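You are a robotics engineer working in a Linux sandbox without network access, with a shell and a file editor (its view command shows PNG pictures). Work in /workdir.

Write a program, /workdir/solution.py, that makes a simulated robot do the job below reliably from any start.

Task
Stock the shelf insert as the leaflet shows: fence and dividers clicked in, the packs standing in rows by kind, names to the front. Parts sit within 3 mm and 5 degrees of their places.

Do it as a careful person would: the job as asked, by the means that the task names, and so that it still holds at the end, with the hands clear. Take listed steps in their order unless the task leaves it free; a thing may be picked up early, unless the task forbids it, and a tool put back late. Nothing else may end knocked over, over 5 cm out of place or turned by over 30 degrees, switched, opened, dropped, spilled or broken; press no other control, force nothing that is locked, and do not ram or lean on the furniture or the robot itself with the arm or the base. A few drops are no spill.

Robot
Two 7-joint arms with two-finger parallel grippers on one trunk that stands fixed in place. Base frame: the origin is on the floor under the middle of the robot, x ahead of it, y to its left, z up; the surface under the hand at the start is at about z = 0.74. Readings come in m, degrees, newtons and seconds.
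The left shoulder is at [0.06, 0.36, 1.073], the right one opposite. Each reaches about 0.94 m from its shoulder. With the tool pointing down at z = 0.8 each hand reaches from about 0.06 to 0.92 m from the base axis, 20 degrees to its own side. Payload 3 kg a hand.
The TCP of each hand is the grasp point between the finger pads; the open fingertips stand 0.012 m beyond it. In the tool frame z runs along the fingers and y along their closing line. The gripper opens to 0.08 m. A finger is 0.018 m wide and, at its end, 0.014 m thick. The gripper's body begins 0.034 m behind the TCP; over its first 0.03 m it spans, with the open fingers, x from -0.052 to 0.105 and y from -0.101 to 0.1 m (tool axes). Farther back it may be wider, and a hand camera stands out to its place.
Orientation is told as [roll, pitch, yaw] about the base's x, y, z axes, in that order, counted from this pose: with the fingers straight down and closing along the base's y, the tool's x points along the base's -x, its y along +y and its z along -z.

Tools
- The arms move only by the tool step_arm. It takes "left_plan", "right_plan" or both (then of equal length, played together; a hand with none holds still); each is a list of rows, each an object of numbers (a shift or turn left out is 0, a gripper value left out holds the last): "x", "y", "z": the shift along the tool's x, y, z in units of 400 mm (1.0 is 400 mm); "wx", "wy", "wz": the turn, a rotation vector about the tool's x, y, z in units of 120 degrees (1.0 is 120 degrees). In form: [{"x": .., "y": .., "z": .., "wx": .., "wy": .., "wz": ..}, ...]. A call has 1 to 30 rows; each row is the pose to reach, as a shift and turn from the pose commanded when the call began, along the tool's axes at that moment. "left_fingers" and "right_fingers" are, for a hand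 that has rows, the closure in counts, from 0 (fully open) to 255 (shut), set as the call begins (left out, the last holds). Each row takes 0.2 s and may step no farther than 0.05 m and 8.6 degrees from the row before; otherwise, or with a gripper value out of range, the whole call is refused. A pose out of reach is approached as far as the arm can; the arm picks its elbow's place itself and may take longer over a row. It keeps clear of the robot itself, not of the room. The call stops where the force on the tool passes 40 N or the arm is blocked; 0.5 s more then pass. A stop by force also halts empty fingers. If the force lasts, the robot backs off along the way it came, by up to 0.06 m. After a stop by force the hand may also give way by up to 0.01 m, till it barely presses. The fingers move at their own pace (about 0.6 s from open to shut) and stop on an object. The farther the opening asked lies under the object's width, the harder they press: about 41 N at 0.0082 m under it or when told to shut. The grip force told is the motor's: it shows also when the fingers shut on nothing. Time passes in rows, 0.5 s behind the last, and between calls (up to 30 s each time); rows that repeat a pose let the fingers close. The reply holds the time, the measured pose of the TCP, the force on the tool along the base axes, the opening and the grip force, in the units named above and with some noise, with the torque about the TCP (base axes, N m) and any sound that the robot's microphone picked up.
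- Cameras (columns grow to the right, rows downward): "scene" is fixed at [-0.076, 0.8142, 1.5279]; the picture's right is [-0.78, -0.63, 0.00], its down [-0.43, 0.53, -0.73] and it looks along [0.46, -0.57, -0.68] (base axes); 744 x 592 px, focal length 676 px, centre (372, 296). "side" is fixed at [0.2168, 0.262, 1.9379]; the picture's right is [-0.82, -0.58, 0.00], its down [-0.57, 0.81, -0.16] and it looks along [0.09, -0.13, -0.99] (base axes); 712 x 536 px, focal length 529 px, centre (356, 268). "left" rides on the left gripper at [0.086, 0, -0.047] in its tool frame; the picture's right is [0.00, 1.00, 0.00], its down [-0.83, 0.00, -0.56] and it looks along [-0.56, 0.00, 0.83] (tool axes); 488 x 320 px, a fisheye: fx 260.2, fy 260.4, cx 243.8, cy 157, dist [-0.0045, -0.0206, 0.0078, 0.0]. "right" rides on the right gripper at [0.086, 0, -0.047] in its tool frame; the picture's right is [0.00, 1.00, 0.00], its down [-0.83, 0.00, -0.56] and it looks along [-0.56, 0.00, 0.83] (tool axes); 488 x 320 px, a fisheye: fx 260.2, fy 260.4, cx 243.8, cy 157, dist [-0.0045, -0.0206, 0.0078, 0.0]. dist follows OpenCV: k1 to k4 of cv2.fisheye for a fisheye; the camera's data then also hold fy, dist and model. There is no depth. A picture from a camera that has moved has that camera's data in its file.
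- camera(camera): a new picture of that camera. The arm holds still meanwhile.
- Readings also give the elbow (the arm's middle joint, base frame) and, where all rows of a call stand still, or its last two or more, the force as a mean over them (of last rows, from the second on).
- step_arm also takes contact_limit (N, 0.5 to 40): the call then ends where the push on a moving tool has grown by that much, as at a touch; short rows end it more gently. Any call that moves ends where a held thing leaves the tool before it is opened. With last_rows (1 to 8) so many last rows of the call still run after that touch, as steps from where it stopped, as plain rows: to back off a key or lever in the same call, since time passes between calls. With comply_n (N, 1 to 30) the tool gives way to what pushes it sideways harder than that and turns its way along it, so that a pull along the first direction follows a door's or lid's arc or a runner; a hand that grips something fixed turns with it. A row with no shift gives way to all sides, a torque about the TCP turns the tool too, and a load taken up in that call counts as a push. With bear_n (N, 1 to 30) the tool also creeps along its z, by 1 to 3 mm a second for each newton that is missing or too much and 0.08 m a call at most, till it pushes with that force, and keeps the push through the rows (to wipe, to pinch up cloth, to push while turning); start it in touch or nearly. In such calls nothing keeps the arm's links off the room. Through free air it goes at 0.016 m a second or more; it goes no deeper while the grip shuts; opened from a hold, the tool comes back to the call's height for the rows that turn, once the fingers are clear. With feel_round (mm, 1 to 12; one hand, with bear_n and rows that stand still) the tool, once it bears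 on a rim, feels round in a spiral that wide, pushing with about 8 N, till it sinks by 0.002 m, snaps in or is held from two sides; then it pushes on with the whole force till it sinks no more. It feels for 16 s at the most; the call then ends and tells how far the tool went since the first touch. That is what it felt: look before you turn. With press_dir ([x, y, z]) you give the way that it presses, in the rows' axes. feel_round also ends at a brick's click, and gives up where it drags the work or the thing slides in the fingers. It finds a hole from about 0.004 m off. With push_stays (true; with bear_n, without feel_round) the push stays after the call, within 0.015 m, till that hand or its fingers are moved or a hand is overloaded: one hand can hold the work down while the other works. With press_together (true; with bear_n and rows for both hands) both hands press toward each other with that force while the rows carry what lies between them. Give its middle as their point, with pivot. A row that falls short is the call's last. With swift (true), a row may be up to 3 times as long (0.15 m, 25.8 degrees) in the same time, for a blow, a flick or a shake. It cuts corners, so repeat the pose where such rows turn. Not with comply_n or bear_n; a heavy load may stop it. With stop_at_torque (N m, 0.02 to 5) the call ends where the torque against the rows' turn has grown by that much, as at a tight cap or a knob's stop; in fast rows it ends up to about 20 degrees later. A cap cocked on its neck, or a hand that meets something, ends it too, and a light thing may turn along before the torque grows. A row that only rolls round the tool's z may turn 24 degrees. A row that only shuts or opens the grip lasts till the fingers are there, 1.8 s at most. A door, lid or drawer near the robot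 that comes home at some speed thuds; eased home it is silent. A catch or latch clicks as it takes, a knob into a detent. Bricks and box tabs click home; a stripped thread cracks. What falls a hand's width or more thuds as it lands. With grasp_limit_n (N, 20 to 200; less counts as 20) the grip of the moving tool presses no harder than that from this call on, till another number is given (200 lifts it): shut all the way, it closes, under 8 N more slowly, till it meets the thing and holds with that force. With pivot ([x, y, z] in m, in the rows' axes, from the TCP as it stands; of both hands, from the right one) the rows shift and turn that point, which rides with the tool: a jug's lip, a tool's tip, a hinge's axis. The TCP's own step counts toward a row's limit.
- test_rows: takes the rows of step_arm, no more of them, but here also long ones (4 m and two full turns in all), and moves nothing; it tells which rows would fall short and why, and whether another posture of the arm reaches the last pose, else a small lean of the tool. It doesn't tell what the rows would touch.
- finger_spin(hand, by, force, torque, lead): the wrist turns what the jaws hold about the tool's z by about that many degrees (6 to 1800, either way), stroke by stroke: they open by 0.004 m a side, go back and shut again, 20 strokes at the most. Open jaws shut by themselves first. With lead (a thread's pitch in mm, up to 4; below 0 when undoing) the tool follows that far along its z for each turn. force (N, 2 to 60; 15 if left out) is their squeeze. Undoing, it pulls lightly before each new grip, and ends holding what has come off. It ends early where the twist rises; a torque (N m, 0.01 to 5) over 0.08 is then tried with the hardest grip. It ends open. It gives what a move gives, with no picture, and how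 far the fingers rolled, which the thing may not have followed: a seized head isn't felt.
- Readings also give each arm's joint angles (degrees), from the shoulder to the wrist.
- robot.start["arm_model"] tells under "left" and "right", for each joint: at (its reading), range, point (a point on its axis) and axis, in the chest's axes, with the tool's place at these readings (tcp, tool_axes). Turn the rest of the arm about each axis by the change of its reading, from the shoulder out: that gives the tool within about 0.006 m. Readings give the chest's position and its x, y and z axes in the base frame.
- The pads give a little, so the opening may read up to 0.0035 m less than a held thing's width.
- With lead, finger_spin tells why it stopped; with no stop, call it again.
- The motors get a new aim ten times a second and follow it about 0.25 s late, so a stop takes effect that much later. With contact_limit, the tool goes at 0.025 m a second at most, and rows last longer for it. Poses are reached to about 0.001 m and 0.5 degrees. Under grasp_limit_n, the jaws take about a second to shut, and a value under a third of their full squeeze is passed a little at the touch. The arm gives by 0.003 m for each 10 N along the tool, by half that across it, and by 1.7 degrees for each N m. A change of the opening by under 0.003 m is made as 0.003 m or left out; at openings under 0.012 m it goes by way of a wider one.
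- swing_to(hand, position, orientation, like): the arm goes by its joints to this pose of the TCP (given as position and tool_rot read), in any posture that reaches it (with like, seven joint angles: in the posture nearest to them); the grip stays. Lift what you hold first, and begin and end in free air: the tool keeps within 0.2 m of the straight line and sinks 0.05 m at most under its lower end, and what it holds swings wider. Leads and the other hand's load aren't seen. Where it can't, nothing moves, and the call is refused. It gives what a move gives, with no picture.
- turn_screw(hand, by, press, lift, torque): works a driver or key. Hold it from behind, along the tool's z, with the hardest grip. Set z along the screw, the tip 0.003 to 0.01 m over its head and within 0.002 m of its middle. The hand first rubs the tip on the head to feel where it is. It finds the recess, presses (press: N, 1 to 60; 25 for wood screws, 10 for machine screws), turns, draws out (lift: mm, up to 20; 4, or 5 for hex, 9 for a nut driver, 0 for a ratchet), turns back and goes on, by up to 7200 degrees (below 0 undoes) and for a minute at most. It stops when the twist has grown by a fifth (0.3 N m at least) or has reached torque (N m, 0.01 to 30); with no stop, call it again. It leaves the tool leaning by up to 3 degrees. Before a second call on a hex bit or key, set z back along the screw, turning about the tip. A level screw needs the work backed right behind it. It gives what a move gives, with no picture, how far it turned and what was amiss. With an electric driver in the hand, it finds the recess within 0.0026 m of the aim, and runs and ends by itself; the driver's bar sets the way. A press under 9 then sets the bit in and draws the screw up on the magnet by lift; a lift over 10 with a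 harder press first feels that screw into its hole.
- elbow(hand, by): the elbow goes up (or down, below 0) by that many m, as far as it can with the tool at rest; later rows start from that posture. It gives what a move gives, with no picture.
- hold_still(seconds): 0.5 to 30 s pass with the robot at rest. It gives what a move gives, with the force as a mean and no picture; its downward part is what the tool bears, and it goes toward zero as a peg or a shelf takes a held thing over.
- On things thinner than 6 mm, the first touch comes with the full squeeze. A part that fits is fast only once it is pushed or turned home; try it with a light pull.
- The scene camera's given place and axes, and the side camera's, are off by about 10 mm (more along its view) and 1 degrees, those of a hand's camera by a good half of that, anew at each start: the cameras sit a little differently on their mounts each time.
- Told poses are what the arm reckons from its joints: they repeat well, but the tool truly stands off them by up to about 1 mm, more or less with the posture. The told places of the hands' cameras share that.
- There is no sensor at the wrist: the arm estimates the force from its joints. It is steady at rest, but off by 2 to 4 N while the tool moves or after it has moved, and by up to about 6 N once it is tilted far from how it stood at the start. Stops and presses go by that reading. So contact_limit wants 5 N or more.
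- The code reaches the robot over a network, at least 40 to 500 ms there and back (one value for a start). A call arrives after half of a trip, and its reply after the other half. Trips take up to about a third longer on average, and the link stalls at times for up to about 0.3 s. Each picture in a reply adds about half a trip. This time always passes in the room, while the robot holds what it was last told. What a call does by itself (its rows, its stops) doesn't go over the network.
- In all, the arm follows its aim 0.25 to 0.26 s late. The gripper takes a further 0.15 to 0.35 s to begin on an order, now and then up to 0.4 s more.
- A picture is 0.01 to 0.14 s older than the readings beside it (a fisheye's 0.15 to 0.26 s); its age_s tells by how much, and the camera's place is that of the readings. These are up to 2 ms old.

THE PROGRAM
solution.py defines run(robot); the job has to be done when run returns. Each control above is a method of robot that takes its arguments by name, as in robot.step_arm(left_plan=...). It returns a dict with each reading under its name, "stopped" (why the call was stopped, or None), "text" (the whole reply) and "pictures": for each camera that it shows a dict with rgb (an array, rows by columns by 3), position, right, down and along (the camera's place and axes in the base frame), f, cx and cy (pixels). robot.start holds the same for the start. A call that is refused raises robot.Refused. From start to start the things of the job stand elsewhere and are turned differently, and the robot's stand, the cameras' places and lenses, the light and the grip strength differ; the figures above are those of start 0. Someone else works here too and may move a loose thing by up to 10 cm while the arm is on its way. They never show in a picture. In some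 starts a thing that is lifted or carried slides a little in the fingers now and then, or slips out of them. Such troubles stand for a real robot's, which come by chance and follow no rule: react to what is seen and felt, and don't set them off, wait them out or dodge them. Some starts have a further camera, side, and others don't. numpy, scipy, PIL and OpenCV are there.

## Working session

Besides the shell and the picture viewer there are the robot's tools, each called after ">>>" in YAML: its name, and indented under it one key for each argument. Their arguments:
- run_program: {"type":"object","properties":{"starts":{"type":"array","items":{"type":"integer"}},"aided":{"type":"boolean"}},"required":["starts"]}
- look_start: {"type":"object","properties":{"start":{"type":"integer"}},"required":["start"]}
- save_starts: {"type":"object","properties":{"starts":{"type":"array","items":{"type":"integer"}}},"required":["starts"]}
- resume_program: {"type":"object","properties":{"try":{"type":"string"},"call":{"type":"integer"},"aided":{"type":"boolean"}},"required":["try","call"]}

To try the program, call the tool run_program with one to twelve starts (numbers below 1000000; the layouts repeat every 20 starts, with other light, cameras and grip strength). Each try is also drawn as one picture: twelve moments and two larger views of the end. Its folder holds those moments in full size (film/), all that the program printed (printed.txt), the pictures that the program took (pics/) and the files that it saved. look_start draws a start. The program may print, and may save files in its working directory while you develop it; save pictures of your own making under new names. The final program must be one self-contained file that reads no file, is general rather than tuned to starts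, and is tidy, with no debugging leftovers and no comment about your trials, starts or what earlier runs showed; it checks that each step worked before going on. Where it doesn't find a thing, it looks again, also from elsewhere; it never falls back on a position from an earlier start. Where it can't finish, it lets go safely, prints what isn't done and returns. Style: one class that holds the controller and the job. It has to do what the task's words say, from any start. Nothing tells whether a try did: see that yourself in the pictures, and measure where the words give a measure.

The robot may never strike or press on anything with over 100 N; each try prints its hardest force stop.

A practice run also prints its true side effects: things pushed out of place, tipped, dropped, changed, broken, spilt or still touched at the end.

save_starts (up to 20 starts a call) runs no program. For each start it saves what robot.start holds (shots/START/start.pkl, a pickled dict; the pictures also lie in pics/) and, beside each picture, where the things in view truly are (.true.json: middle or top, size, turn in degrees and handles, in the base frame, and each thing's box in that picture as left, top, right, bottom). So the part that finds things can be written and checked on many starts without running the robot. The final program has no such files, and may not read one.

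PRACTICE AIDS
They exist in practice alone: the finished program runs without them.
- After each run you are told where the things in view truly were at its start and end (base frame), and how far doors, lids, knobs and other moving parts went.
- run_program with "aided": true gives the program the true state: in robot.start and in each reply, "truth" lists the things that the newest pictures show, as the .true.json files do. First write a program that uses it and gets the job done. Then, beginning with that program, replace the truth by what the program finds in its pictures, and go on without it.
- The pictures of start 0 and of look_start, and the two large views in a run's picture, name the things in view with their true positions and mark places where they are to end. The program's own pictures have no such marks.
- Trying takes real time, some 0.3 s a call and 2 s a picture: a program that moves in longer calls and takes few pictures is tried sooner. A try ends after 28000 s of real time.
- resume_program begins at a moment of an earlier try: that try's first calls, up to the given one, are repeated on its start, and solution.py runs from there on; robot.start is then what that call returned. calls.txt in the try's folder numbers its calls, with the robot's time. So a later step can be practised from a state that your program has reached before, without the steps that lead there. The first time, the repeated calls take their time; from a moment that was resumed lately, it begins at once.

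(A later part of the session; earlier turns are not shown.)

```bash
cd /workdir; cat src/c_see.py
```

```text
    @staticmethod
    def tones(logarithms):
        """Two colour ratios, which shade does not change, and the brightness."""
        return logarithms @ np.array([[1, 0, 1 / 3], [-1, -1, 1 / 3], [0, 1, 1 / 3]], np.float32)

    def develop(self, hand, picture, hands):
        """Make a view of a picture: balance it by the table's colour and rate each pixel for each colour."""
        told = np.eye(4)
        told[:3] = np.transpose([picture[key] for key in ('right', 'down', 'along', 'position')])
        view = SimpleNamespace(hand=hand, told=told, lens=picture, hands=hands)
        rgb = cv2.GaussianBlur(picture['rgb'].astype(np.float32), (0, 0), 0.6)
        small = cv2.GaussianBlur(rgb, (0, 0), 0.7)[::2, ::2]
        palette = self.tones(np.log(self.palette + 6))
        if hand not in self.balance:
            warmth = np.log((small[..., 0] + 6) / (small[..., 2] + 6))
            self.balance[hand] = self.palette[0] / np.median(small[warmth > np.percentile(warmth, 75)], 0)
        for _ in range(4):
            seen = self.tones(np.log(small * self.balance[hand] + 6))
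            table = (np.abs(seen - palette[0]) < (0.08, 0.12, 0.8)).all(2)
            if table.mean() > 0.03:
                self.balance[hand] = self.palette[0] / np.median(small[table], 0)
        view.rgb, view.tones = rgb * self.balance[hand], seen
        apart = seen[:, :, None] - palette
        apart[..., 2] = np.maximum(np.abs(apart[..., 2] + 0.3) - 0.6, 0) * 0.5
        cost = (apart ** 2).sum(3) / (2 * 0.06 ** 2)
        odds = np.exp(cost.min(2, keepdims=True) - cost)
        odds /= odds.sum(2, keepdims=True)
        view.odds = cv2.GaussianBlur(odds, (0, 0), 0.7)
        view.pixels = np.indices(small.shape[:2])[::-1].reshape(2, -1).T * 2.0
        view.depth = np.full(small.shape[:2], np.inf)
        return view

    def hand_parts(self, tool, opening):
        """A hand's body and fingers as things that hide others or stand in the way."""
        fingers = [('finger', tool @ self.pose(turn=(0, 0, turn)) @ self.pose((0, opening / 2, 0))) for turn in (0, 180)]
        return [SimpleNamespace(kind=kind, model=self.models[kind], pose=pose) for kind, pose in [('hand', tool), *fingers]]

    @staticmethod
    def inside(view, pixels, margin=4):
        """Which pixels lie in the picture, whose corners are dark."""
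        middle = np.array(view.rgb.shape[1::-1]) / 2
        off = np.abs(pixels - middle)
        return ((off[..., 0] < middle[0] - margin) & (off[..., 1] < middle[1] - margin)
                & (off[..., 0] + off[..., 1] < 0.92 * middle.sum() - margin))

    def explain(self, views, but=None):
        """Note for each pixel how far away the known things, but one, lie and how well they account for its colour."""
        for view in views:
            things = [thing for thing in self.things + view.hands if thing is not but]
            eye, rays = self.camera(view)[:3, 3], self.rays(view, view.pixels)
            depth, which, _, colour = self.trace(eye, rays, things)
            odds, row = view.odds.reshape(len(rays), -1), np.arange(len(rays))
            base = np.array([thing.model.base for thing in things] + [0])[which]
            known = odds[row, colour] + FADED * odds[row, base] * (colour != base)
            spots = eye[:2] + rays[:, :2] * depth[:, None]
            beyond = (which < 0) & ((spots < self.table[0]) | (spots > self.table[1])).any(1)
            mottled = np.array([thing.kind in ('leaflet', 'finger', 'hand') for thing in things] + [False])
            vague = beyond | mottled[which]
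            pale = vague & (odds[:, WHITE] > 0.7) & (len(self.things) > 1)  # as the floor, the hands and the leaflet are
            known[vague], colour[vague] = 0.7, ANY
            known[pale], colour[pale] = odds[pale, WHITE], WHITE
            view.depth, view.known, view.colour = (part.reshape(view.odds.shape[:2]) for part in (depth, known, colour))

    def lookup(self, view, points):
        """For points in a camera's axes: their cells in the view's maps and whether nothing known hides them."""
        pixels = self.project(view.lens, points)
        shown = self.inside(view, pixels)
        cells = np.int32(pixels * shown[..., None] / 2 + 0.5)
        cells = cells[..., 1], cells[..., 0]
        distance = np.sqrt(np.einsum('...i,...i', points, points))
        return cells, shown & (distance < view.depth[cells] + 0.006), distance

    def rate(self, model, poses, views, count=None):
        """Rate poses of a model in the explained views.

        For each: how much more it explains (gain), how well its colours agree, how much of it shows, and how much
        shows against another colour (contrast).
        """
        points, normals, tints = model.points[:count], model.normals[:count], model.tints[:count]
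        rarity = (np.bincount(model.tints)[tints] / len(model.tints)) ** -0.5
        sums = np.zeros((4, len(poses)))
        for view in views:
            local = np.float32(np.linalg.inv(self.camera(view)) @ poses)
            axes = local[:, :3, :3].transpose(0, 2, 1)
            spots = np.float32(points) @ axes + local[:, None, :3, 3]
            cells, shown, distance = self.lookup(view, spots)
            facing = np.maximum(-np.einsum('...i,...i', np.float32(normals) @ axes, spots), 0) / distance
            weight = shown * facing * rarity * (0.3 / distance) / rarity.sum()
            odds = view.odds[(*cells, tints)] + FADED * view.odds[(*cells, model.base)] * (tints != model.base)
            sums += [(weight * part).sum(1) for part in (odds - view.known[cells], odds, 1, view.colour[cells] != tints)]
        return SimpleNamespace(gain=sums[0], agreement=sums[1] / (sums[2] + 1e-9), shown=sums[2], contrast=sums[3])

    def rating(self, thing, views):
        """The rating of a thing at its pose."""
        return SimpleNamespace(**{key: row[0] for key, row in vars(self.rate(thing.model, thing.pose[None], views)).items()})

    def evolve(self, model, poses, views, spread, rounds=7):
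        """The pose that explains the views best, bred from first guesses in steps of about the given spread."""
        for step in range(rounds + 1):
            gain = self.rate(model, poses, views, 150 + 60 * step).gain
            lowest = (poses[:, 2, :3] @ model.corners.T).min(1) + poses[:, 2, 3]
            best = poses[np.argsort((lowest < TABLE_Z - 0.004) - gain)[:max(2, 24 >> step // 2)]]
            steps = self.random.normal(size=(240, 6)) * spread * 0.7 ** step * self.random.uniform(0.3, 1, (240, 1))
            steps[:len(best)] = 0
            poses = best[np.arange(240) % len(best)]
            poses[:, :3, :3] = Rotation.from_rotvec(steps[:, 3:]).as_matrix() @ poses[:, :3, :3]
            poses[:, :3, 3] += steps[:, :3]
        return best[0]

    def match_edges(self, thing, view, reach):
        """Look across the thing's visible edges, by up to reach pixels, for the colour steps that belong there."""
        points = self.apply(thing.pose, thing.model.edges[:, :3])
        at = self.pixels(view, points)
        run = self.pixels(view, points + thing.model.edges[:, 3:] @ thing.pose[:3, :3].T * 0.001) - at
        eye = self.camera(view)[:3, 3]
        distance = np.linalg.norm(points - eye, axis=1)
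        slant = np.linalg.norm(run, axis=1) * distance / (0.001 * view.lens['f'])
        use = np.flatnonzero(self.inside(view, at, reach + 3) & (slant > 0.3))
        run = self.unit(run[use])
        across = run[:, ::-1] * (1, -1)
        scene = [other for other in self.things + view.hands if other is not thing] + [thing]
        rays = self.rays(view, np.vstack([at[use] - 0.2 * across, at[use] + 0.2 * across]))
        depth, which, upward, colour = (part.reshape(2, -1) for part in self.trace(eye, rays, scene))
        light = 0.65 + 0.35 * np.maximum(upward, 0)
        shaded = np.array([other.kind == 'insert' and other is not thing for other in scene] + [False])[which]
        shaded &= (colour[0] == colour[1]) & (light[::-1] > 0.85)  # a white face shows against the insert's shade
        real = (((colour[0] != colour[1]) | shaded.any(0)) & (colour != ANY).all(0) & (which == len(scene) - 1).any(0)
                & (np.abs(depth.min(0) - distance[use]) < 0.0025))
        use, run, across = use[real], run[real], across[real]
        if not len(use):
            return np.zeros((0, 3)), np.zeros((0, 2)), np.zeros((0, 2)), 0
        lit = (self.palette[colour] * (light * (1 - 0.35 * shaded))[..., None])[:, real]
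        expected = self.tones(np.log(lit[1] + 6) - np.log(lit[0] + 6)) * TONE_WEIGHTS

        offsets = np.arange(-reach - 3, reach + 3.1, 0.5)
        line = at[use, None] + across[:, None] * offsets[:, None]
        profile = np.mean([cv2.remap(view.rgb, np.float32(line + side * run[:, None]), None, cv2.INTER_CUBIC,
                                     borderMode=cv2.BORDER_REPLICATE) for side in (-0.8, 0, 0.8)], 0)
        slope = (ndimage.gaussian_filter1d(profile, 1, axis=1, order=1)
                 / (ndimage.gaussian_filter1d(profile, 6, axis=1, mode='nearest') + 8))
        slope = self.tones(slope) * TONE_WEIGHTS
        fitting = np.einsum('nsc,nc->ns', slope, self.unit(expected))
        response = fitting - 0.4 * np.sqrt(np.maximum((slope ** 2).sum(2) - fitting ** 2, 0))
        peaks = (fitting >= np.roll(fitting, 1, 1)) & (fitting > np.roll(fitting, -1, 1)) & (np.abs(offsets) <= reach)
        best = (response * peaks / (1 + (offsets / reach) ** 2)).argmax(1).clip(1, len(offsets) - 2)
        row = np.arange(len(use))
        before, top, after = (fitting[row, best + shift] for shift in (-1, 0, 1))
        offset = offsets[best] + 0.25 * (before - after) / (before - 2 * top + after - 1e-9)
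        found = peaks[row, best] & (response[row, best] > 0.01 + 0.02 * np.linalg.norm(expected, axis=1))
        return thing.model.edges[use[found], :3], (at[use] + across * offset[:, None])[found], across[found], len(use)

    def edge_misses(self, pose, views, matches):
        """By how many pixels the edges of a thing at a pose miss their matches in the views."""
        return np.concatenate([((self.pixels(view, self.apply(pose, points)) - at) * across).sum(1)
                               for view, (points, at, across, _) in zip(views, matches)])

    @staticmethod
    def solve(misses, slack, tolerance):
        """Robust least squares: the parameters, each expected within its slack, that bring the misses to zero."""
        value = np.zeros(len(slack))
        base = misses(value)
        slopes = np.transpose([(misses(row * 1e-5) - base) / 1e-5 for row in np.eye(len(slack))]) * slack
        for width in tolerance * np.array([4, 2, 1, 1, 1, 1]):
            weighted = slopes.T / (1 + ((base + slopes @ value) / width) ** 2) / 25
            value = -np.linalg.solve(weighted @ slopes + np.eye(len(slack)), weighted @ base)
        return value * slack, base + slopes @ value

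    def fit(self, thing, views, freedom):
        """Move the thing onto its edges in the views.  Gives the share of them that fit."""
        for reach in 4, 2.5, 2:
            matches = [self.match_edges(thing, view, reach) for view in views]
            if sum(len(match[0]) for match in matches) < 15:
                return 0
            step, left = self.solve(lambda step: self.edge_misses(self.nudged(thing.pose, step), views, matches),
                                    freedom * np.repeat((0.02, 0.3), 3), max(0.5, reach / 4))
            thing.pose = self.nudged(thing.pose, step)
        return (np.abs(left) < 1.5).sum() / sum(match[3] for match in matches)

    def calibrate(self, hand, views, thing):
        """Find how a hand's camera truly sits from how it sees a thing that stands still."""
        for reach in 9, 6, 4, 3, 2, 2:
            matches = [self.match_edges(thing, view, reach) for view in views]
            mount, pose = self.mount[hand], thing.pose

            def misses(step):
                self.mount[hand] = mount @ self.nudged(np.eye(4), step[:6])
                thing.pose = self.nudged(pose, step[6:])
                return self.edge_misses(thing.pose, views, matches)

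            step, left = self.solve(misses, 0.02 * np.r_[FREE, LEVEL], max(0.5, reach / 4))
            misses(step)
        return (np.abs(left) < 1.5).sum() / (sum(match[3] for match in matches) + 1)

    def resting(self, kind):
        """The pose of a thing that stands as it should on the table's plane."""
        return self.pose((0, 0, TABLE_Z - self.models[kind].low[2]))

    def best_views(self, views, point, count):
        """The views that show the surroundings of a point largest."""
        around = point + np.array(list(product((-0.03, 0.03), (-0.03, 0.03), (0.02,))))
        sizes = []
        for view in views:
            _, shown, distance = self.lookup(view, self.apply(np.linalg.inv(self.camera(view)), around))
            sizes.append((shown / distance).sum())
        return [views[index] for index in np.argsort(sizes)[::-1][:count] if sizes[index] > 0]

    def shows_face(self, thing):
        """Whether a soft pack is best measured by the face that looks up: if upright, or white in the white insert."""
        return thing.pose[2, 2] > 0.999 or thing.kind == 'day' and abs(thing.pose[2, 1]) > 0.999 and self.in_insert(thing.pose)

    def match_face(self, thing, views, slack=0.012, turns=np.arange(-9, 9.1, 0.75)):
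        """Shift and turn a level pack to where the face that looks up matches the explained views best.

        Gives how well it does.  A top is known by its print, a larger face also by the shade around it.
        """
        if not views:
            return 0
        model, pitch = thing.model, 0.0005
        face = max(FACES, key=lambda face: thing.pose[2, :3] @ FACES[face][0])
        frame = np.eye(4)
        frame[:3, :3] = np.roll(FACES[face], -1, 0).T
        half = np.abs(model.high @ frame[:3, :3])
        reach = half[:2] + (-0.003 if face == 'top' else 0.005)
        along, across = (np.arange(-count, count + 1) for count in np.int32(reach / pitch))
        ink = model.prints.get(face, np.full((720, 720), 255))[360 + across[:, None], 360 + along]
        around = np.maximum(np.abs(across[:, None]) * pitch - half[1], np.abs(along) * pitch - half[0]) > -0.001
        colours = self.palette[np.where((ink < 255) & ~around, ink, model.base)] * np.float32(1 - 0.4 * around)[..., None]
        pattern = cv2.GaussianBlur(self.tones(np.log(colours + 6)) * np.float32(TONE_WEIGHTS), (0, 0), 1.5)

        more = round(slack / pitch)
        grid = np.stack(np.meshgrid(*(np.arange(ticks[0] - more, ticks[-1] + more + 1) * pitch for ticks in (along, across)),
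                                    half[2]), -1)[:, :, 0]
        points, flat, total = self.apply(thing.pose @ frame, grid), 0, 0
        for view in views:
            local = self.apply(np.linalg.inv(self.camera(view)), points)
            _, shown, distance = self.lookup(view, local)
            weight = (shown * np.maximum(self.camera(view)[2, 3] - points[..., 2], 0) ** 2 / distance ** 4)[..., None]
            colours = cv2.remap(view.rgb, np.float32(self.project(view.lens, local)), None, cv2.INTER_LINEAR)
            flat, total = flat + weight * self.tones(np.log(colours + 6)), total + weight
        mean = flat.sum((0, 1)) / (total.sum() + 1e-9)
        flat = np.float32((flat + mean * 1e-6) / (total + 1e-6) * TONE_WEIGHTS)

        size = flat.shape[1::-1]
        warps = [cv2.getRotationMatrix2D((np.array(size) - 1) / 2, float(turn), 1) for turn in turns]
        scores = np.array([cv2.matchTemplate(cv2.warpAffine(flat, warp, size, borderMode=cv2.BORDER_REPLICATE), pattern,
                                             cv2.TM_CCOEFF_NORMED) for warp in warps])
        near_best = np.maximum(scores - scores.max() + 0.01, 0)
        patches = ndimage.label(near_best, np.ones((3, 3, 3)))[0]
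        turn, row, column = ndimage.center_of_mass(near_best, patches, patches.flat[scores.argmax()])
        thing.pose = (thing.pose @ frame @ self.pose(turn=(0, 0, np.interp(turn, range(len(turns)), turns)))
                      @ self.pose(((column - more) * pitch, (row - more) * pitch, 0)) @ np.linalg.inv(frame))
        return scores.max()

    def levelled(self, thing, pose):
        """A pose turned so that the side of the thing that looks down most is level."""
        soles = thing.model.soles @ pose[:3, :3].T
        return self.nudged(pose, (0, 0, 0, *Rotation.align_vectors([(0, 0, -1)], [soles[soles[:, 2].argmin()]])[0].as_rotvec()))

    def settled(self, thing, pose, slack=0.012):
        """The pose near a given one in which a thing would rest flat on the table or in the insert, or None."""
        if thing.kind not in STEPS:
            return pose
        if (thing.model.soles @ pose[2, :3]).min() > -0.97:
            return None
        pose = self.levelled(thing, pose)
        floors = [0] if not self.in_insert(pose) else [FLOOR] if thing.kind in LANES else [GROOVE, FLOOR]
        gap = min((self.apply(pose, thing.model.corners)[:, 2].min() - TABLE_Z - floor for floor in floors), key=abs)
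        return self.raised(pose, -gap) if abs(gap) < slack else None

    def trial(self, thing, views, pose, freedom, spread, doubt):
        """Fit a thing from one guess, which is off by about spread, and judge how well the views bear that out."""
        if spread:
            pose = self.evolve(thing.model, pose[None], views, freedom * np.repeat((spread, spread * 10), 3))
        thing.pose = pose
        share = self.fit(thing, views, freedom)
        found, (read, due) = self.rating(thing, views), self.read_print(thing.model, thing.pose, views)
        found.pose, found.mark = thing.pose, share - doubt
        coloured = found.shown > 0.03 and found.gain > 0.15 * found.contrast and found.agreement > 0.5
        found.seen = coloured or thing.kind in BLADES and share > 0.7 and found.agreement > 0.2  # their gloss changes their colour
        found.sure = (coloured and found.gain > 0.08 * found.shown and found.agreement > 0.55 and read > 0.2 * due - 1e-6
                      and share > EDGE_SHARES.get(thing.kind, 0.62))
        found.marks = (round(found.gain / (found.contrast + 1e-9), 2), round(found.agreement, 2), round(share, 2), round(found.shown, 2), round(read / (due + 1e-9), 2), doubt)
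        return found

    def measure(self, thing, views):
        """Bring a thing from about the right pose to where the explained views show it, at rest if that suits them.

        Gives the best trial, which tells whether the thing is seen there, and whether that is sure.
        """
        start, rest, trials = thing.pose, self.settled(thing, thing.pose), []

        def best():
            shown = max(trial.shown for trial in trials) + 1e-9
            return max(trials, key=lambda trial: trial.mark + trial.gain / shown)

        def attempt(pose, freedom, spread, doubt):
            if pose is not None:
                trials.append(self.trial(thing, views, pose, freedom, spread, doubt))

        attempt(rest, LEVEL, 0, 0)
        attempt(rest, LEVEL, 0.005, 0.03)
        if not any(trial.sure for trial in trials):
            attempt(rest, LEVEL, 0.016, 0.06)
        if thing.kind in BLADES and (start[2, 2] < 0.999 or not any(trial.sure for trial in trials)):
            heading = np.degrees(np.arctan2(start[1, 0], start[0, 0]))
            for roll in 0, LYING, -LYING:
                attempt(self.settled(thing, self.pose(start[:3, 3], (roll, 0, heading)), 0.03), LEVEL, 0.007, 0.03)
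        if trials and thing.kind in BLADES:
            for pose in [best().pose @ self.pose((shift, 0, 0)) for shift in (-0.016, -0.008, 0.008, 0.016)]:
                attempt(pose, LEVEL, 0, 0.02)
        if thing.kind in STEPS and not any(trial.sure and trial.gain > 0.4 * trial.contrast for trial in trials):
            attempt(start, FREE, 0, 0.3)
            attempt(start, FREE, 0.006, 0.33)
            attempt(self.settled(thing, thing.pose), LEVEL, 0.002, 0.06)
        found = best()
        for thing.pose in () if thing.kind not in SOFT else (found.pose,) if found.sure else (found.pose, rest):
            if thing.pose is not None and self.shows_face(thing) and (score := self.match_face(thing, views)) > MATCH:
                found.pose, found.seen, found.marks = thing.pose, True, found.marks + (round(float(score), 2),)
                break
        thing.pose, thing.marks = found.pose, found.marks
        return found

    def read_print(self, model, pose, views):
        """How much of a model's print the views show at a pose, and how much they would if it were there."""
        ink = self.tones(np.log(self.palette[model.tints] + 6)) * TONE_WEIGHTS
        inner = (np.abs(model.points) > model.high - 0.005).sum(1) == 1
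        read = due = 0
        for view in views:
            local = np.linalg.inv(self.camera(view)) @ pose
            spots = self.apply(local, model.points)
            cells, shown, distance = self.lookup(view, spots)
            facing = -((model.normals @ local[:3, :3].T) * spots).sum(1) / distance
            for normal, _, _ in FACES.values():
                on = shown & inner & (facing > 0.3) & (model.normals @ normal > 0.95)
                if on.sum() > 20:
                    pattern = ink[on] - ink[on].mean(0)
                    weight = (facing[on] * 0.3 / distance[on]).mean() / 100
                    read += weight * (pattern * view.tones[cells][on] * TONE_WEIGHTS).sum()
                    due += weight * (pattern ** 2).sum()
        return read, due

    def orient(self, thing, views, level):
        """Of the poses in which a pack has the same outline, take the one whose print suits the views best.

        Gives the margin by which it does.
        """
        if thing.kind not in LANES:
            return np.inf
        turns = ((0, 0, 0), (0, 0, 180), (180, 0, 0), (0, 180, 0))[:2 if level else 4]
        poses = [thing.pose @ self.pose(turn=turn) for turn in turns]
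        marks = [np.dot(self.read_print(thing.model, pose, views), (1, -0.35)) for pose in poses]
        marks[0] += thing.margin
        thing.pose = poses[np.argmax(marks)]
        return np.ptp(np.sort(marks)[-2:])

    def new_thing(self, kind, pose):
        """A thing on the map; its margin tells how sure it is which way it faces."""
        return SimpleNamespace(kind=kind, model=self.models[kind], pose=pose, margin=0, clicked=False,
                               tries=0, slides=0)

    def guesses(self, kind, views, level):
        """Rough poses for a thing of a kind where the views show its colour unexplained, the likeliest first."""
        model, rest, freedom = self.models[kind], self.resting(kind), LEVEL if level else FREE
        heights = [rest[2, 3]] if level else TABLE_Z + np.arange(0.01, 0.14, 0.014)
        grid = np.stack(np.meshgrid(*(np.arange(*ends, 0.01) for ends in self.table.T), heights, indexing='ij'), -1)
        width = np.sqrt(np.prod((model.high - model.low)[:2]))
        tints = np.flatnonzero(np.bincount(model.tints) > 0.07 * len(model.tints))
        untried, known = np.ones(grid.shape[:3]), None
        while True:
            if known != len(self.things):
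                known = len(self.things)
                self.explain(views)
                votes, count = np.zeros((2, *untried.shape))
                for view in views:
                    cells, shown, _ = self.lookup(view, self.apply(np.linalg.inv(self.camera(view)), grid))
                    votes += shown * cv2.blur(np.maximum(view.odds[..., tints].sum(2) - view.known, 0), (3, 3))[cells]
                    count += shown
                evidence = ndimage.gaussian_filter(votes / (count + 1), (width * 30, width * 30, 0.7))
            cell = np.unravel_index((evidence * untried).argmax(), untried.shape)
            if evidence[cell] * untried[cell] < 0.04:
                return
            untried[np.linalg.norm(grid - grid[cell], axis=-1) < 0.7 * width] = 0
            near = self.best_views(views, grid[cell], 6)
            poses = np.tile(rest, (1000 if level else 4000, 1, 1))
            turns = Rotation.from_euler('z', self.random.uniform(0, 360, (len(poses), 1)), degrees=True)
            if not level:
                sides = Rotation.create_group('O')[self.random.integers(24, size=len(poses))]
                leans = self.random.normal(size=(len(poses), 3)) * self.random.choice((0, 0.4), (len(poses), 1))
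                turns = turns * Rotation.from_rotvec(leans) * sides
            poses[:, :3, :3] = turns.as_matrix() @ rest[:3, :3]
            spread = model.radius / 6
            poses[:, :3, 3] = grid[cell] + self.random.normal(size=(len(poses), 3)) * spread * (1, 1, not level)
            pose = self.evolve(model, poses, near, freedom * np.repeat((spread, 0.15), 3), 4)
            thing = self.new_thing(kind, pose)
            self.orient(thing, views, level)
            thing.trial = self.measure(thing, near)
            self.orient(thing, views, level)
            self.log2(kind, level, thing.trial.sure, thing.pose[:3, 3].round(3), thing.marks, evidence[cell].round(2))
            yield thing

    def turned_about(self, thing, views):
        """A better guess at a pack: the one that suits the views best of all ways to turn it within about its outline."""
        self.explain(views)
        near, spread, others = self.best_views(views, thing.pose[:3, 3], 8), np.repeat((0.01, 0.2), 3), []
        for turn in Rotation.create_group('O').as_rotvec():
            start = thing.pose @ self.nudged(np.eye(4), (0, 0, 0, *turn))
            others.append(self.new_thing(thing.kind, self.evolve(thing.model, start[None], near, spread)))
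        others.sort(key=lambda other: -self.rating(other, near).gain)
        for other in others[:8]:
            other.trial = self.measure(other, near)
            self.orient(other, views, False)
            self.log2('turned', False, other.trial.sure, other.pose[:3, 3].round(3), other.marks, other.pose[2, :3].round(2))
        return max(others[:8], key=lambda other: (other.trial.sure, other.trial.mark + other.trial.gain / other.trial.shown))

    def find_insert(self, hand, views):
        """Find the insert: the white thing whose edges agree best in all views, once the camera is calibrated on it."""
        found = []
        for guess, turn in product(list(islice(self.guesses('insert', views, True), 3)), (0, 180)):
            insert = self.new_thing('insert', guess.pose @ self.pose(turn=(0, 0, turn)))
            found.append((self.calibrate(hand, views, insert), insert))
            self.log2('insert', found[-1][0], True, insert.pose[:3, 3].round(3), (0,0,0), turn)
            self.mount[hand] = np.eye(4)
        if not found:
            raise RuntimeError('the insert was not found')
        return max(found, key=lambda pair: pair[0])[1]

    def find_leaflet(self, views):
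        guesses = islice(self.guesses('leaflet', views, True), 4)
        self.things += sorted(guesses, key=lambda guess: guess.trial.gain / (guess.trial.shown + 0.05) + guess.trial.mark)[-1:]

    def rests(self, thing):
        """Whether a thing could be where it seems to: it neither hangs in the air nor sticks in another."""
        return abs(self.room([thing.pose], np.vstack((thing.model.corners, thing.model.points)), self.but(thing))) < 0.012

    def missing(self, kind):
        return COUNTS[kind] - sum(thing.kind == kind for thing in self.things)

    def search(self, views, last=False):
        """Look in the views for the things whose places are not known: first standing, then lying anyhow.

        If there are no more views to be had, take the best guesses even if they are not sure.
        """
        doubtful = []
        for level, kind in product((True, False), COUNTS):
            if self.missing(kind):
                for thing in islice(self.guesses(kind, views, level), self.missing(kind) + 4):
                    if self.rests(thing):
                        (self.things if thing.trial.sure else doubtful).append(thing)
                    if not self.missing(kind):
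                        break
        for kind in filter(self.missing, LANES):
            likely = [thing for thing in doubtful if thing.kind == kind and thing.trial.seen]
            for thing in sorted(likely, key=lambda thing: -thing.trial.gain)[:2]:
                if self.missing(kind) and self.rests(thing := self.turned_about(thing, views)):
                    (self.things if thing.trial.sure else doubtful).append(thing)
        for thing in sorted(doubtful, key=lambda thing: -thing.trial.gain) if last else ():
            if self.missing(thing.kind) and thing.trial.seen:
                self.things.append(thing)
                self.remeasure(thing, self.best_views(views, thing.pose[:3, 3], 6))

    def find_table(self, views):
        """The rectangle that the table's top covers."""
        spots = []
        for view in views:
            eye, rays = self.camera(view)[:3, 3], self.rays(view, view.pixels[view.odds[..., 0].ravel() > 0.9])
            rays = rays[rays[:, 2] < -0.5]
            spots.append(eye[:2] + rays[:, :2] * (TABLE_Z - eye[2]) / rays[:, 2:])
        self.table = np.percentile(np.vstack(spots), (0.1, 99.9), axis=0)
```

```bash
cd /workdir; cat src/d_arm.py
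```

```text
    # ------------------------------------------------------------------ arms

    def tool(self, hand):
        return self.footing[hand] @ self.pose(self.reading[hand + '_position'], self.reading[hand + '_tool_rot']) @ DOWN

    def lifted(self, hand, height):
        """The tool's pose, brought straight to a height."""
        return self.raised(self.tool(hand), height - self.tool(hand)[2, 3])

    def opening(self, hand):
        return self.reading[hand + '_width']

    @staticmethod
    def shoulder(hand):
        return SHOULDER * (1, SIDES[hand], 1)

    def bearings(self, hand, poses, roll=0):
        """For tool poses: the bearing from the shoulder, the yaw, and the wrist's roll from the middle of its range.

        Of the rolls that come to the same, it is the one nearest to the given roll.
        """
        offset = poses[..., :2, 3] - self.shoulder(hand)[:2]
        bearing = np.arctan2(offset[..., 1], offset[..., 0])
        yaw = np.arctan2(-poses[..., 1, 0] - poses[..., 0, 1], poses[..., 1, 1] - poses[..., 0, 0])
        return bearing, yaw, roll + (SIDES[hand] * (yaw - bearing) + np.pi / 4 - roll + np.pi) % (2 * np.pi) - np.pi

    def station(self, hand, pose, roll=0):
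        """A tool pose as radius and bearing from the shoulder, height, lean about x and y, and the wrist's roll."""
        bearing, yaw, roll = self.bearings(hand, pose, roll)
        lean = self.between(self.pose(turn=(0, 0, np.degrees(yaw))) @ DOWN, pose)[3:5]
        return np.array((np.linalg.norm((pose[:3, 3] - self.shoulder(hand))[:2]), bearing, pose[2, 3], *lean, roll))

    def here(self, hand):
        return self.station(hand, self.tool(hand), np.radians(self.reading[hand + '_joint angles'][6] + 45))

    def route(self, hand, stations, step, turn):
        """Tool poses through the stations, at most step m and turn degrees apart, with a rest at each."""
        poses = []
        for start, end in zip(stations, stations[1:]):
            radius, bearing, height, lean_x, lean_y, roll = end - start
            length = np.linalg.norm((radius, bearing * max(start[0], end[0]), height))
            angle = np.degrees(abs(bearing + SIDES[hand] * roll) + np.hypot(lean_x, lean_y))
            for radius, bearing, height, lean_x, lean_y, roll in np.linspace(
                    start, end, int(max(length / step, angle / turn)) + 2)[1:]:
                at = (*self.shoulder(hand)[:2] + radius * np.array((np.cos(bearing), np.sin(bearing))), height)
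                upright = self.pose(at, (0, 0, np.degrees(bearing + SIDES[hand] * (roll - np.pi / 4)))) @ DOWN
                poses.append(self.nudged(upright, (0, 0, 0, lean_x, lean_y, 0)))
            poses.append(poses[-1])
        return poses

    def rows(self, hand, poses):
        """The rows that lead through tool poses.  Their turns go on past half a turn, as the arm follows them literally."""
        back, steps = np.linalg.inv(self.tool(hand)), [np.zeros(6)]
        for pose in poses:
            step = self.between(np.eye(4), back @ pose)
            turns = [step[3:] + self.unit(step[3:]) * 2 * np.pi * laps for laps in (0, -1, 1)]
            steps.append(np.r_[step[:3], min(turns, key=lambda turn: np.linalg.norm(turn - steps[-1][3:]))])
        scaled = steps[1:] / np.repeat((0.4, np.radians(120)), 3)
        return {hand + '_plan': [dict(zip(('x', 'y', 'z', 'wx', 'wy', 'wz'), row)) for row in scaled.tolist()]}

    def strain(self, hand, poses):
        """A quick guess at how awkward tool poses are for an arm: above 1, they are hardly in reach."""
        stretch = np.linalg.norm(poses[..., :3, 3] - 0.21 * poses[..., :3, 2] - self.shoulder(hand), axis=-1)
        return np.maximum(np.abs(stretch - 0.545) / 0.255, np.abs(self.bearings(hand, poses)[2]) / np.pi)

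    def reaches(self, hand, stations):
        """Whether the arm can follow the way through the stations from where it is."""
        for step in 0.04, 0.06, 0.09, 0.14, 0.3:
            poses = self.route(hand, [self.here(hand), *stations], step, step * 200)
            poses = [pose for pose, following in zip(poses, poses[1:] + [None]) if pose is not following]
            if len(poses) <= 30:
                break
        try:
            text = self.robot.test_rows(**self.rows(hand, poses))['text']
            if 'every row' not in text: self.log('unreached', len(poses), text[text.find('(row'):][:60])
            return 'every row is in reach' in text
        except self.robot.Refused:
            return False

    def note(self, reply):
        self.reading = reply
        if self.held:
            self.held.pose = self.tool(self.held.hand) @ np.linalg.inv(self.held.grip.pose)

    def check_grip(self):
        """Raise if what was held has left the fingers."""
        thing = self.held
        if thing and (self.opening(thing.hand) < max(thing.width - 0.008, thing.width / 2)
                      or 'left the tool' in str(self.reading['stopped'])):
            self.held = None
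            self.forget(thing)
            self.log('SLIP', thing.kind, thing.pose[:3, 3].round(3), 'from', thing.taken_from[:3, 3].round(3))
            raise RuntimeError(f'the {thing.kind} slipped out of the fingers')

    def drive(self, hand, stations, step=0.04, **options):
        """Go through the stations.  Tells whether the way was gone to its end; with a contact_limit it may end early."""
        poses = self.route(hand, [self.here(hand), *stations], step, 6 if self.held else 8)
        for first in range(0, len(poses) - 1, 21):
            part = poses[first:first + 22]
            self.note(self.robot.step_arm(**self.rows(hand, part), **options))
            self.heard += self.reading['text']
            self.check_grip()
            if self.reading['stopped'] and 'contact_limit' in options:
                return False
            if self.reading['stopped']:
                raise RuntimeError(f'the {hand} arm was stopped: {self.reading["stopped"]}')
            if 'out of reach' in self.reading['text'] and np.abs(self.between(self.tool(hand), part[-1])[:3]).max() > 0.003:
                raise RuntimeError(f'the {hand} arm fell short' + str(self.reading[hand + '_joint angles']) + self.reading['text'].split('arm can')[-1][:50])
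        return True

    def move(self, hand, pose, step=0.02, then=(), **options):
        """Go straight to a pose nearby, and then to further ones."""
        return self.drive(hand, [self.station(hand, each, self.here(hand)[5]) for each in (pose, *then)], step, **options)

    @staticmethod
    def jaws(hand, opening):
        return {hand + '_fingers': int(round(255 * (1 - min(opening / 0.08, 1))))}

    def set_jaws(self, hand, opening, **options):
        """Open or shut the fingers, and wait until they stand still."""
        for _ in range(6):
            before = self.opening(hand)
            self.note(self.robot.step_arm(**{hand + '_plan': [{}] * 2}, **self.jaws(hand, opening), **options))
            now = self.opening(hand)
            if abs(now - opening) < 0.001 or abs(now - before) < 0.0005 and self.reading[hand + '_gripper_force'] > 15:
                break

    @staticmethod
    def skin(box, spacing):
        """Points all over the surface of a box, given in mm."""
        ends = np.reshape(box, (3, 2))
        points = np.array(list(product(*(np.linspace(*pair, int(np.ptp(pair) / spacing) + 2) for pair in ends))))
        return points[(points[..., None] == ends).any((1, 2))] / 1000

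    def hand_points(self, opening):
        """Points on the two fingers, and on the rest of the hand, in the tool's axes."""
        finger = self.finger_skin + (0, opening / 2, 0)
        return np.vstack((finger, finger * (1, -1, 1))), self.body_skin

    def room(self, poses, points, things):
        """How far points that ride on the tool stay from everything at these poses."""
        return self.clearance(np.vstack([self.apply(pose, points) for pose in poses]), things).min()

    def obstacles(self, hand, load=None):
        other = self.other(hand)
        return self.but(load) + self.hand_parts(self.tool(other), self.opening(other))

    def way(self, hand, start, pose, load=None, grip=None):
        """Stations from a station to a pose: up as far as needed to pass over everything, across and down."""
        end = self.station(hand, pose)
        points = np.vstack(self.hand_points(0.08))[::3]
        if load:
            points = np.vstack((points, self.apply(np.linalg.inv(grip), np.vstack((load.model.corners, load.model.points[:200])))))
        things = self.obstacles(hand, load)
        for height in np.arange(SAFE_Z, 1.25, 0.012):
            ends = [np.r_[station[:2], max(station[2], height), station[3:]] for station in (start, end)]
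            poses = self.route(hand, [ends[0], *ends], 0.025, 10)
            lowest = min((points @ pose[2, :3]).min() + pose[2, 3] for pose in poses)
            if lowest > SAFE_Z and self.room(poses, points, things) > 0.011:
                break
        return [ends[0]] * int(ends[0][2] > start[2]) + [ends[1]] + [end] * int(ends[1][2] > end[2])

    def load(self, hand):
        return self.held if self.held and self.held.hand == hand else None

    def way_to(self, hand, pose):
        """The way from where a hand is, with what it holds, to a pose."""
        load = self.load(hand)
        return self.way(hand, self.here(hand), pose, load, load and load.grip.pose)

    def travel(self, hand, pose, **options):
        self.drive(hand, self.way_to(hand, pose), **options)

    def park(self, hand):
        """Take an arm out of the way, into its usual posture; by its joints if it cannot get there otherwise."""
        if hand in self.parked:
            return
        pose = self.pose((0.38, 0.5 * SIDES[hand], 1.2)) @ DOWN
        rises = [[self.station(hand, self.lifted(hand, height), self.here(hand)[5])] for height in (1.12, 1.05, 0.98)
                 if height > self.tool(hand)[2, 3]]
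        if stations := next((way for way in (self.way_to(hand, pose), *rises) if self.reaches(hand, way)), None):
            self.drive(hand, stations, **{} if self.load(hand) else self.jaws(hand, 0.08))
        odd = np.abs(np.subtract(self.reading[hand + '_joint angles'], PARKED_JOINTS)).max() > 25
        if odd and self.tool(hand)[2, 3] > SAFE_Z + 0.05:
            try:
                self.note(self.robot.swing_to(hand=hand, position=pose[:3, 3].tolist(), orientation=[0, 0, 0],
                                              like=list(PARKED_JOINTS)))
            except self.robot.Refused:
                print(f'The {hand} arm keeps its posture.')
            self.check_grip()
        self.parked.add(hand)

    def use(self, hand):
        """Give one arm the room over the table, unless the other holds something out to it."""
        if not self.load(self.other(hand)):
            self.park(self.other(hand))
        self.parked.discard(hand)

    @staticmethod
    def other(hand):
        return 'left' if hand == 'right' else 'right'

    def nearer(self, point):
        return min(SIDES, key=lambda hand: np.linalg.norm(point - self.shoulder(hand)))

    # ------------------------------------------------------------------ looking

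    def look(self, hand):
        picture = self.robot.camera(camera=hand)['pictures'][hand]
        return self.develop(hand, picture, [part for side in SIDES for part in self.hand_parts(self.tool(side), self.opening(side))])

    def facing(self, point, distance, tilt, yaw):
        """The tool pose whose camera looks at a point, tilted from straight down toward the direction yaw."""
        pose = self.pose(point, (0, CAMERA_TILT - tilt, yaw)) @ DOWN
        along = np.array((-np.sin(np.radians(CAMERA_TILT)), 0, np.cos(np.radians(CAMERA_TILT))))
        return pose @ self.pose(-distance * along - CAMERA_AT)

    def look_from(self, hand, poses):
        """Take a picture from the first of the poses that is clear and in reach."""
        self.use(hand)
        points = np.vstack(self.hand_points(0.08))
        fit = (pose for pose in poses if self.strain(hand, pose) < 1 and self.room([pose], points, self.things) > 0.02)
        for pose in islice(fit, 6):
            stations = self.way_to(hand, pose)
            if self.reaches(hand, stations):
                self.drive(hand, stations, **self.jaws(hand, 0.08))
                return [self.look(hand)]
        return []

    def look_around(self, hand, point, distance):
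        """Take pictures of a point from several sides."""
        views, bearing = [], np.degrees(self.bearings(hand, self.pose(point))[0])
        for yaw in bearing + SIDES[hand] * np.array((60, -45, -150)):
            views += self.look_from(hand, [self.facing(point, distance + more, tilt, yaw + off) for more, off, tilt
                                           in product((0, 0.08), (0, -25, 25), (32, 45, 15))])
        return views

    def orbit(self, hand, insert):
        """Take pictures of the insert from all sides."""
        point = insert.pose[:3, 3] + (-0.02, 0, 0.01)
        return [view for distance, tilt, yaw in ORBIT
                for view in self.look_from(hand, [self.facing(point, distance, tilt, yaw * SIDES[hand])])]

    def survey(self, hand):
        """Take pictures of a hand's half of the table."""
        self.use(hand)
        views, side = [], SIDES[hand]
        for (x, y), distance, tilt, yaw in SURVEY:
            self.travel(hand, self.facing((x, y * side, TABLE_Z), distance, tilt, yaw * side), **self.jaws(hand, 0.08))
            views.append(self.look(hand))
        return views
```

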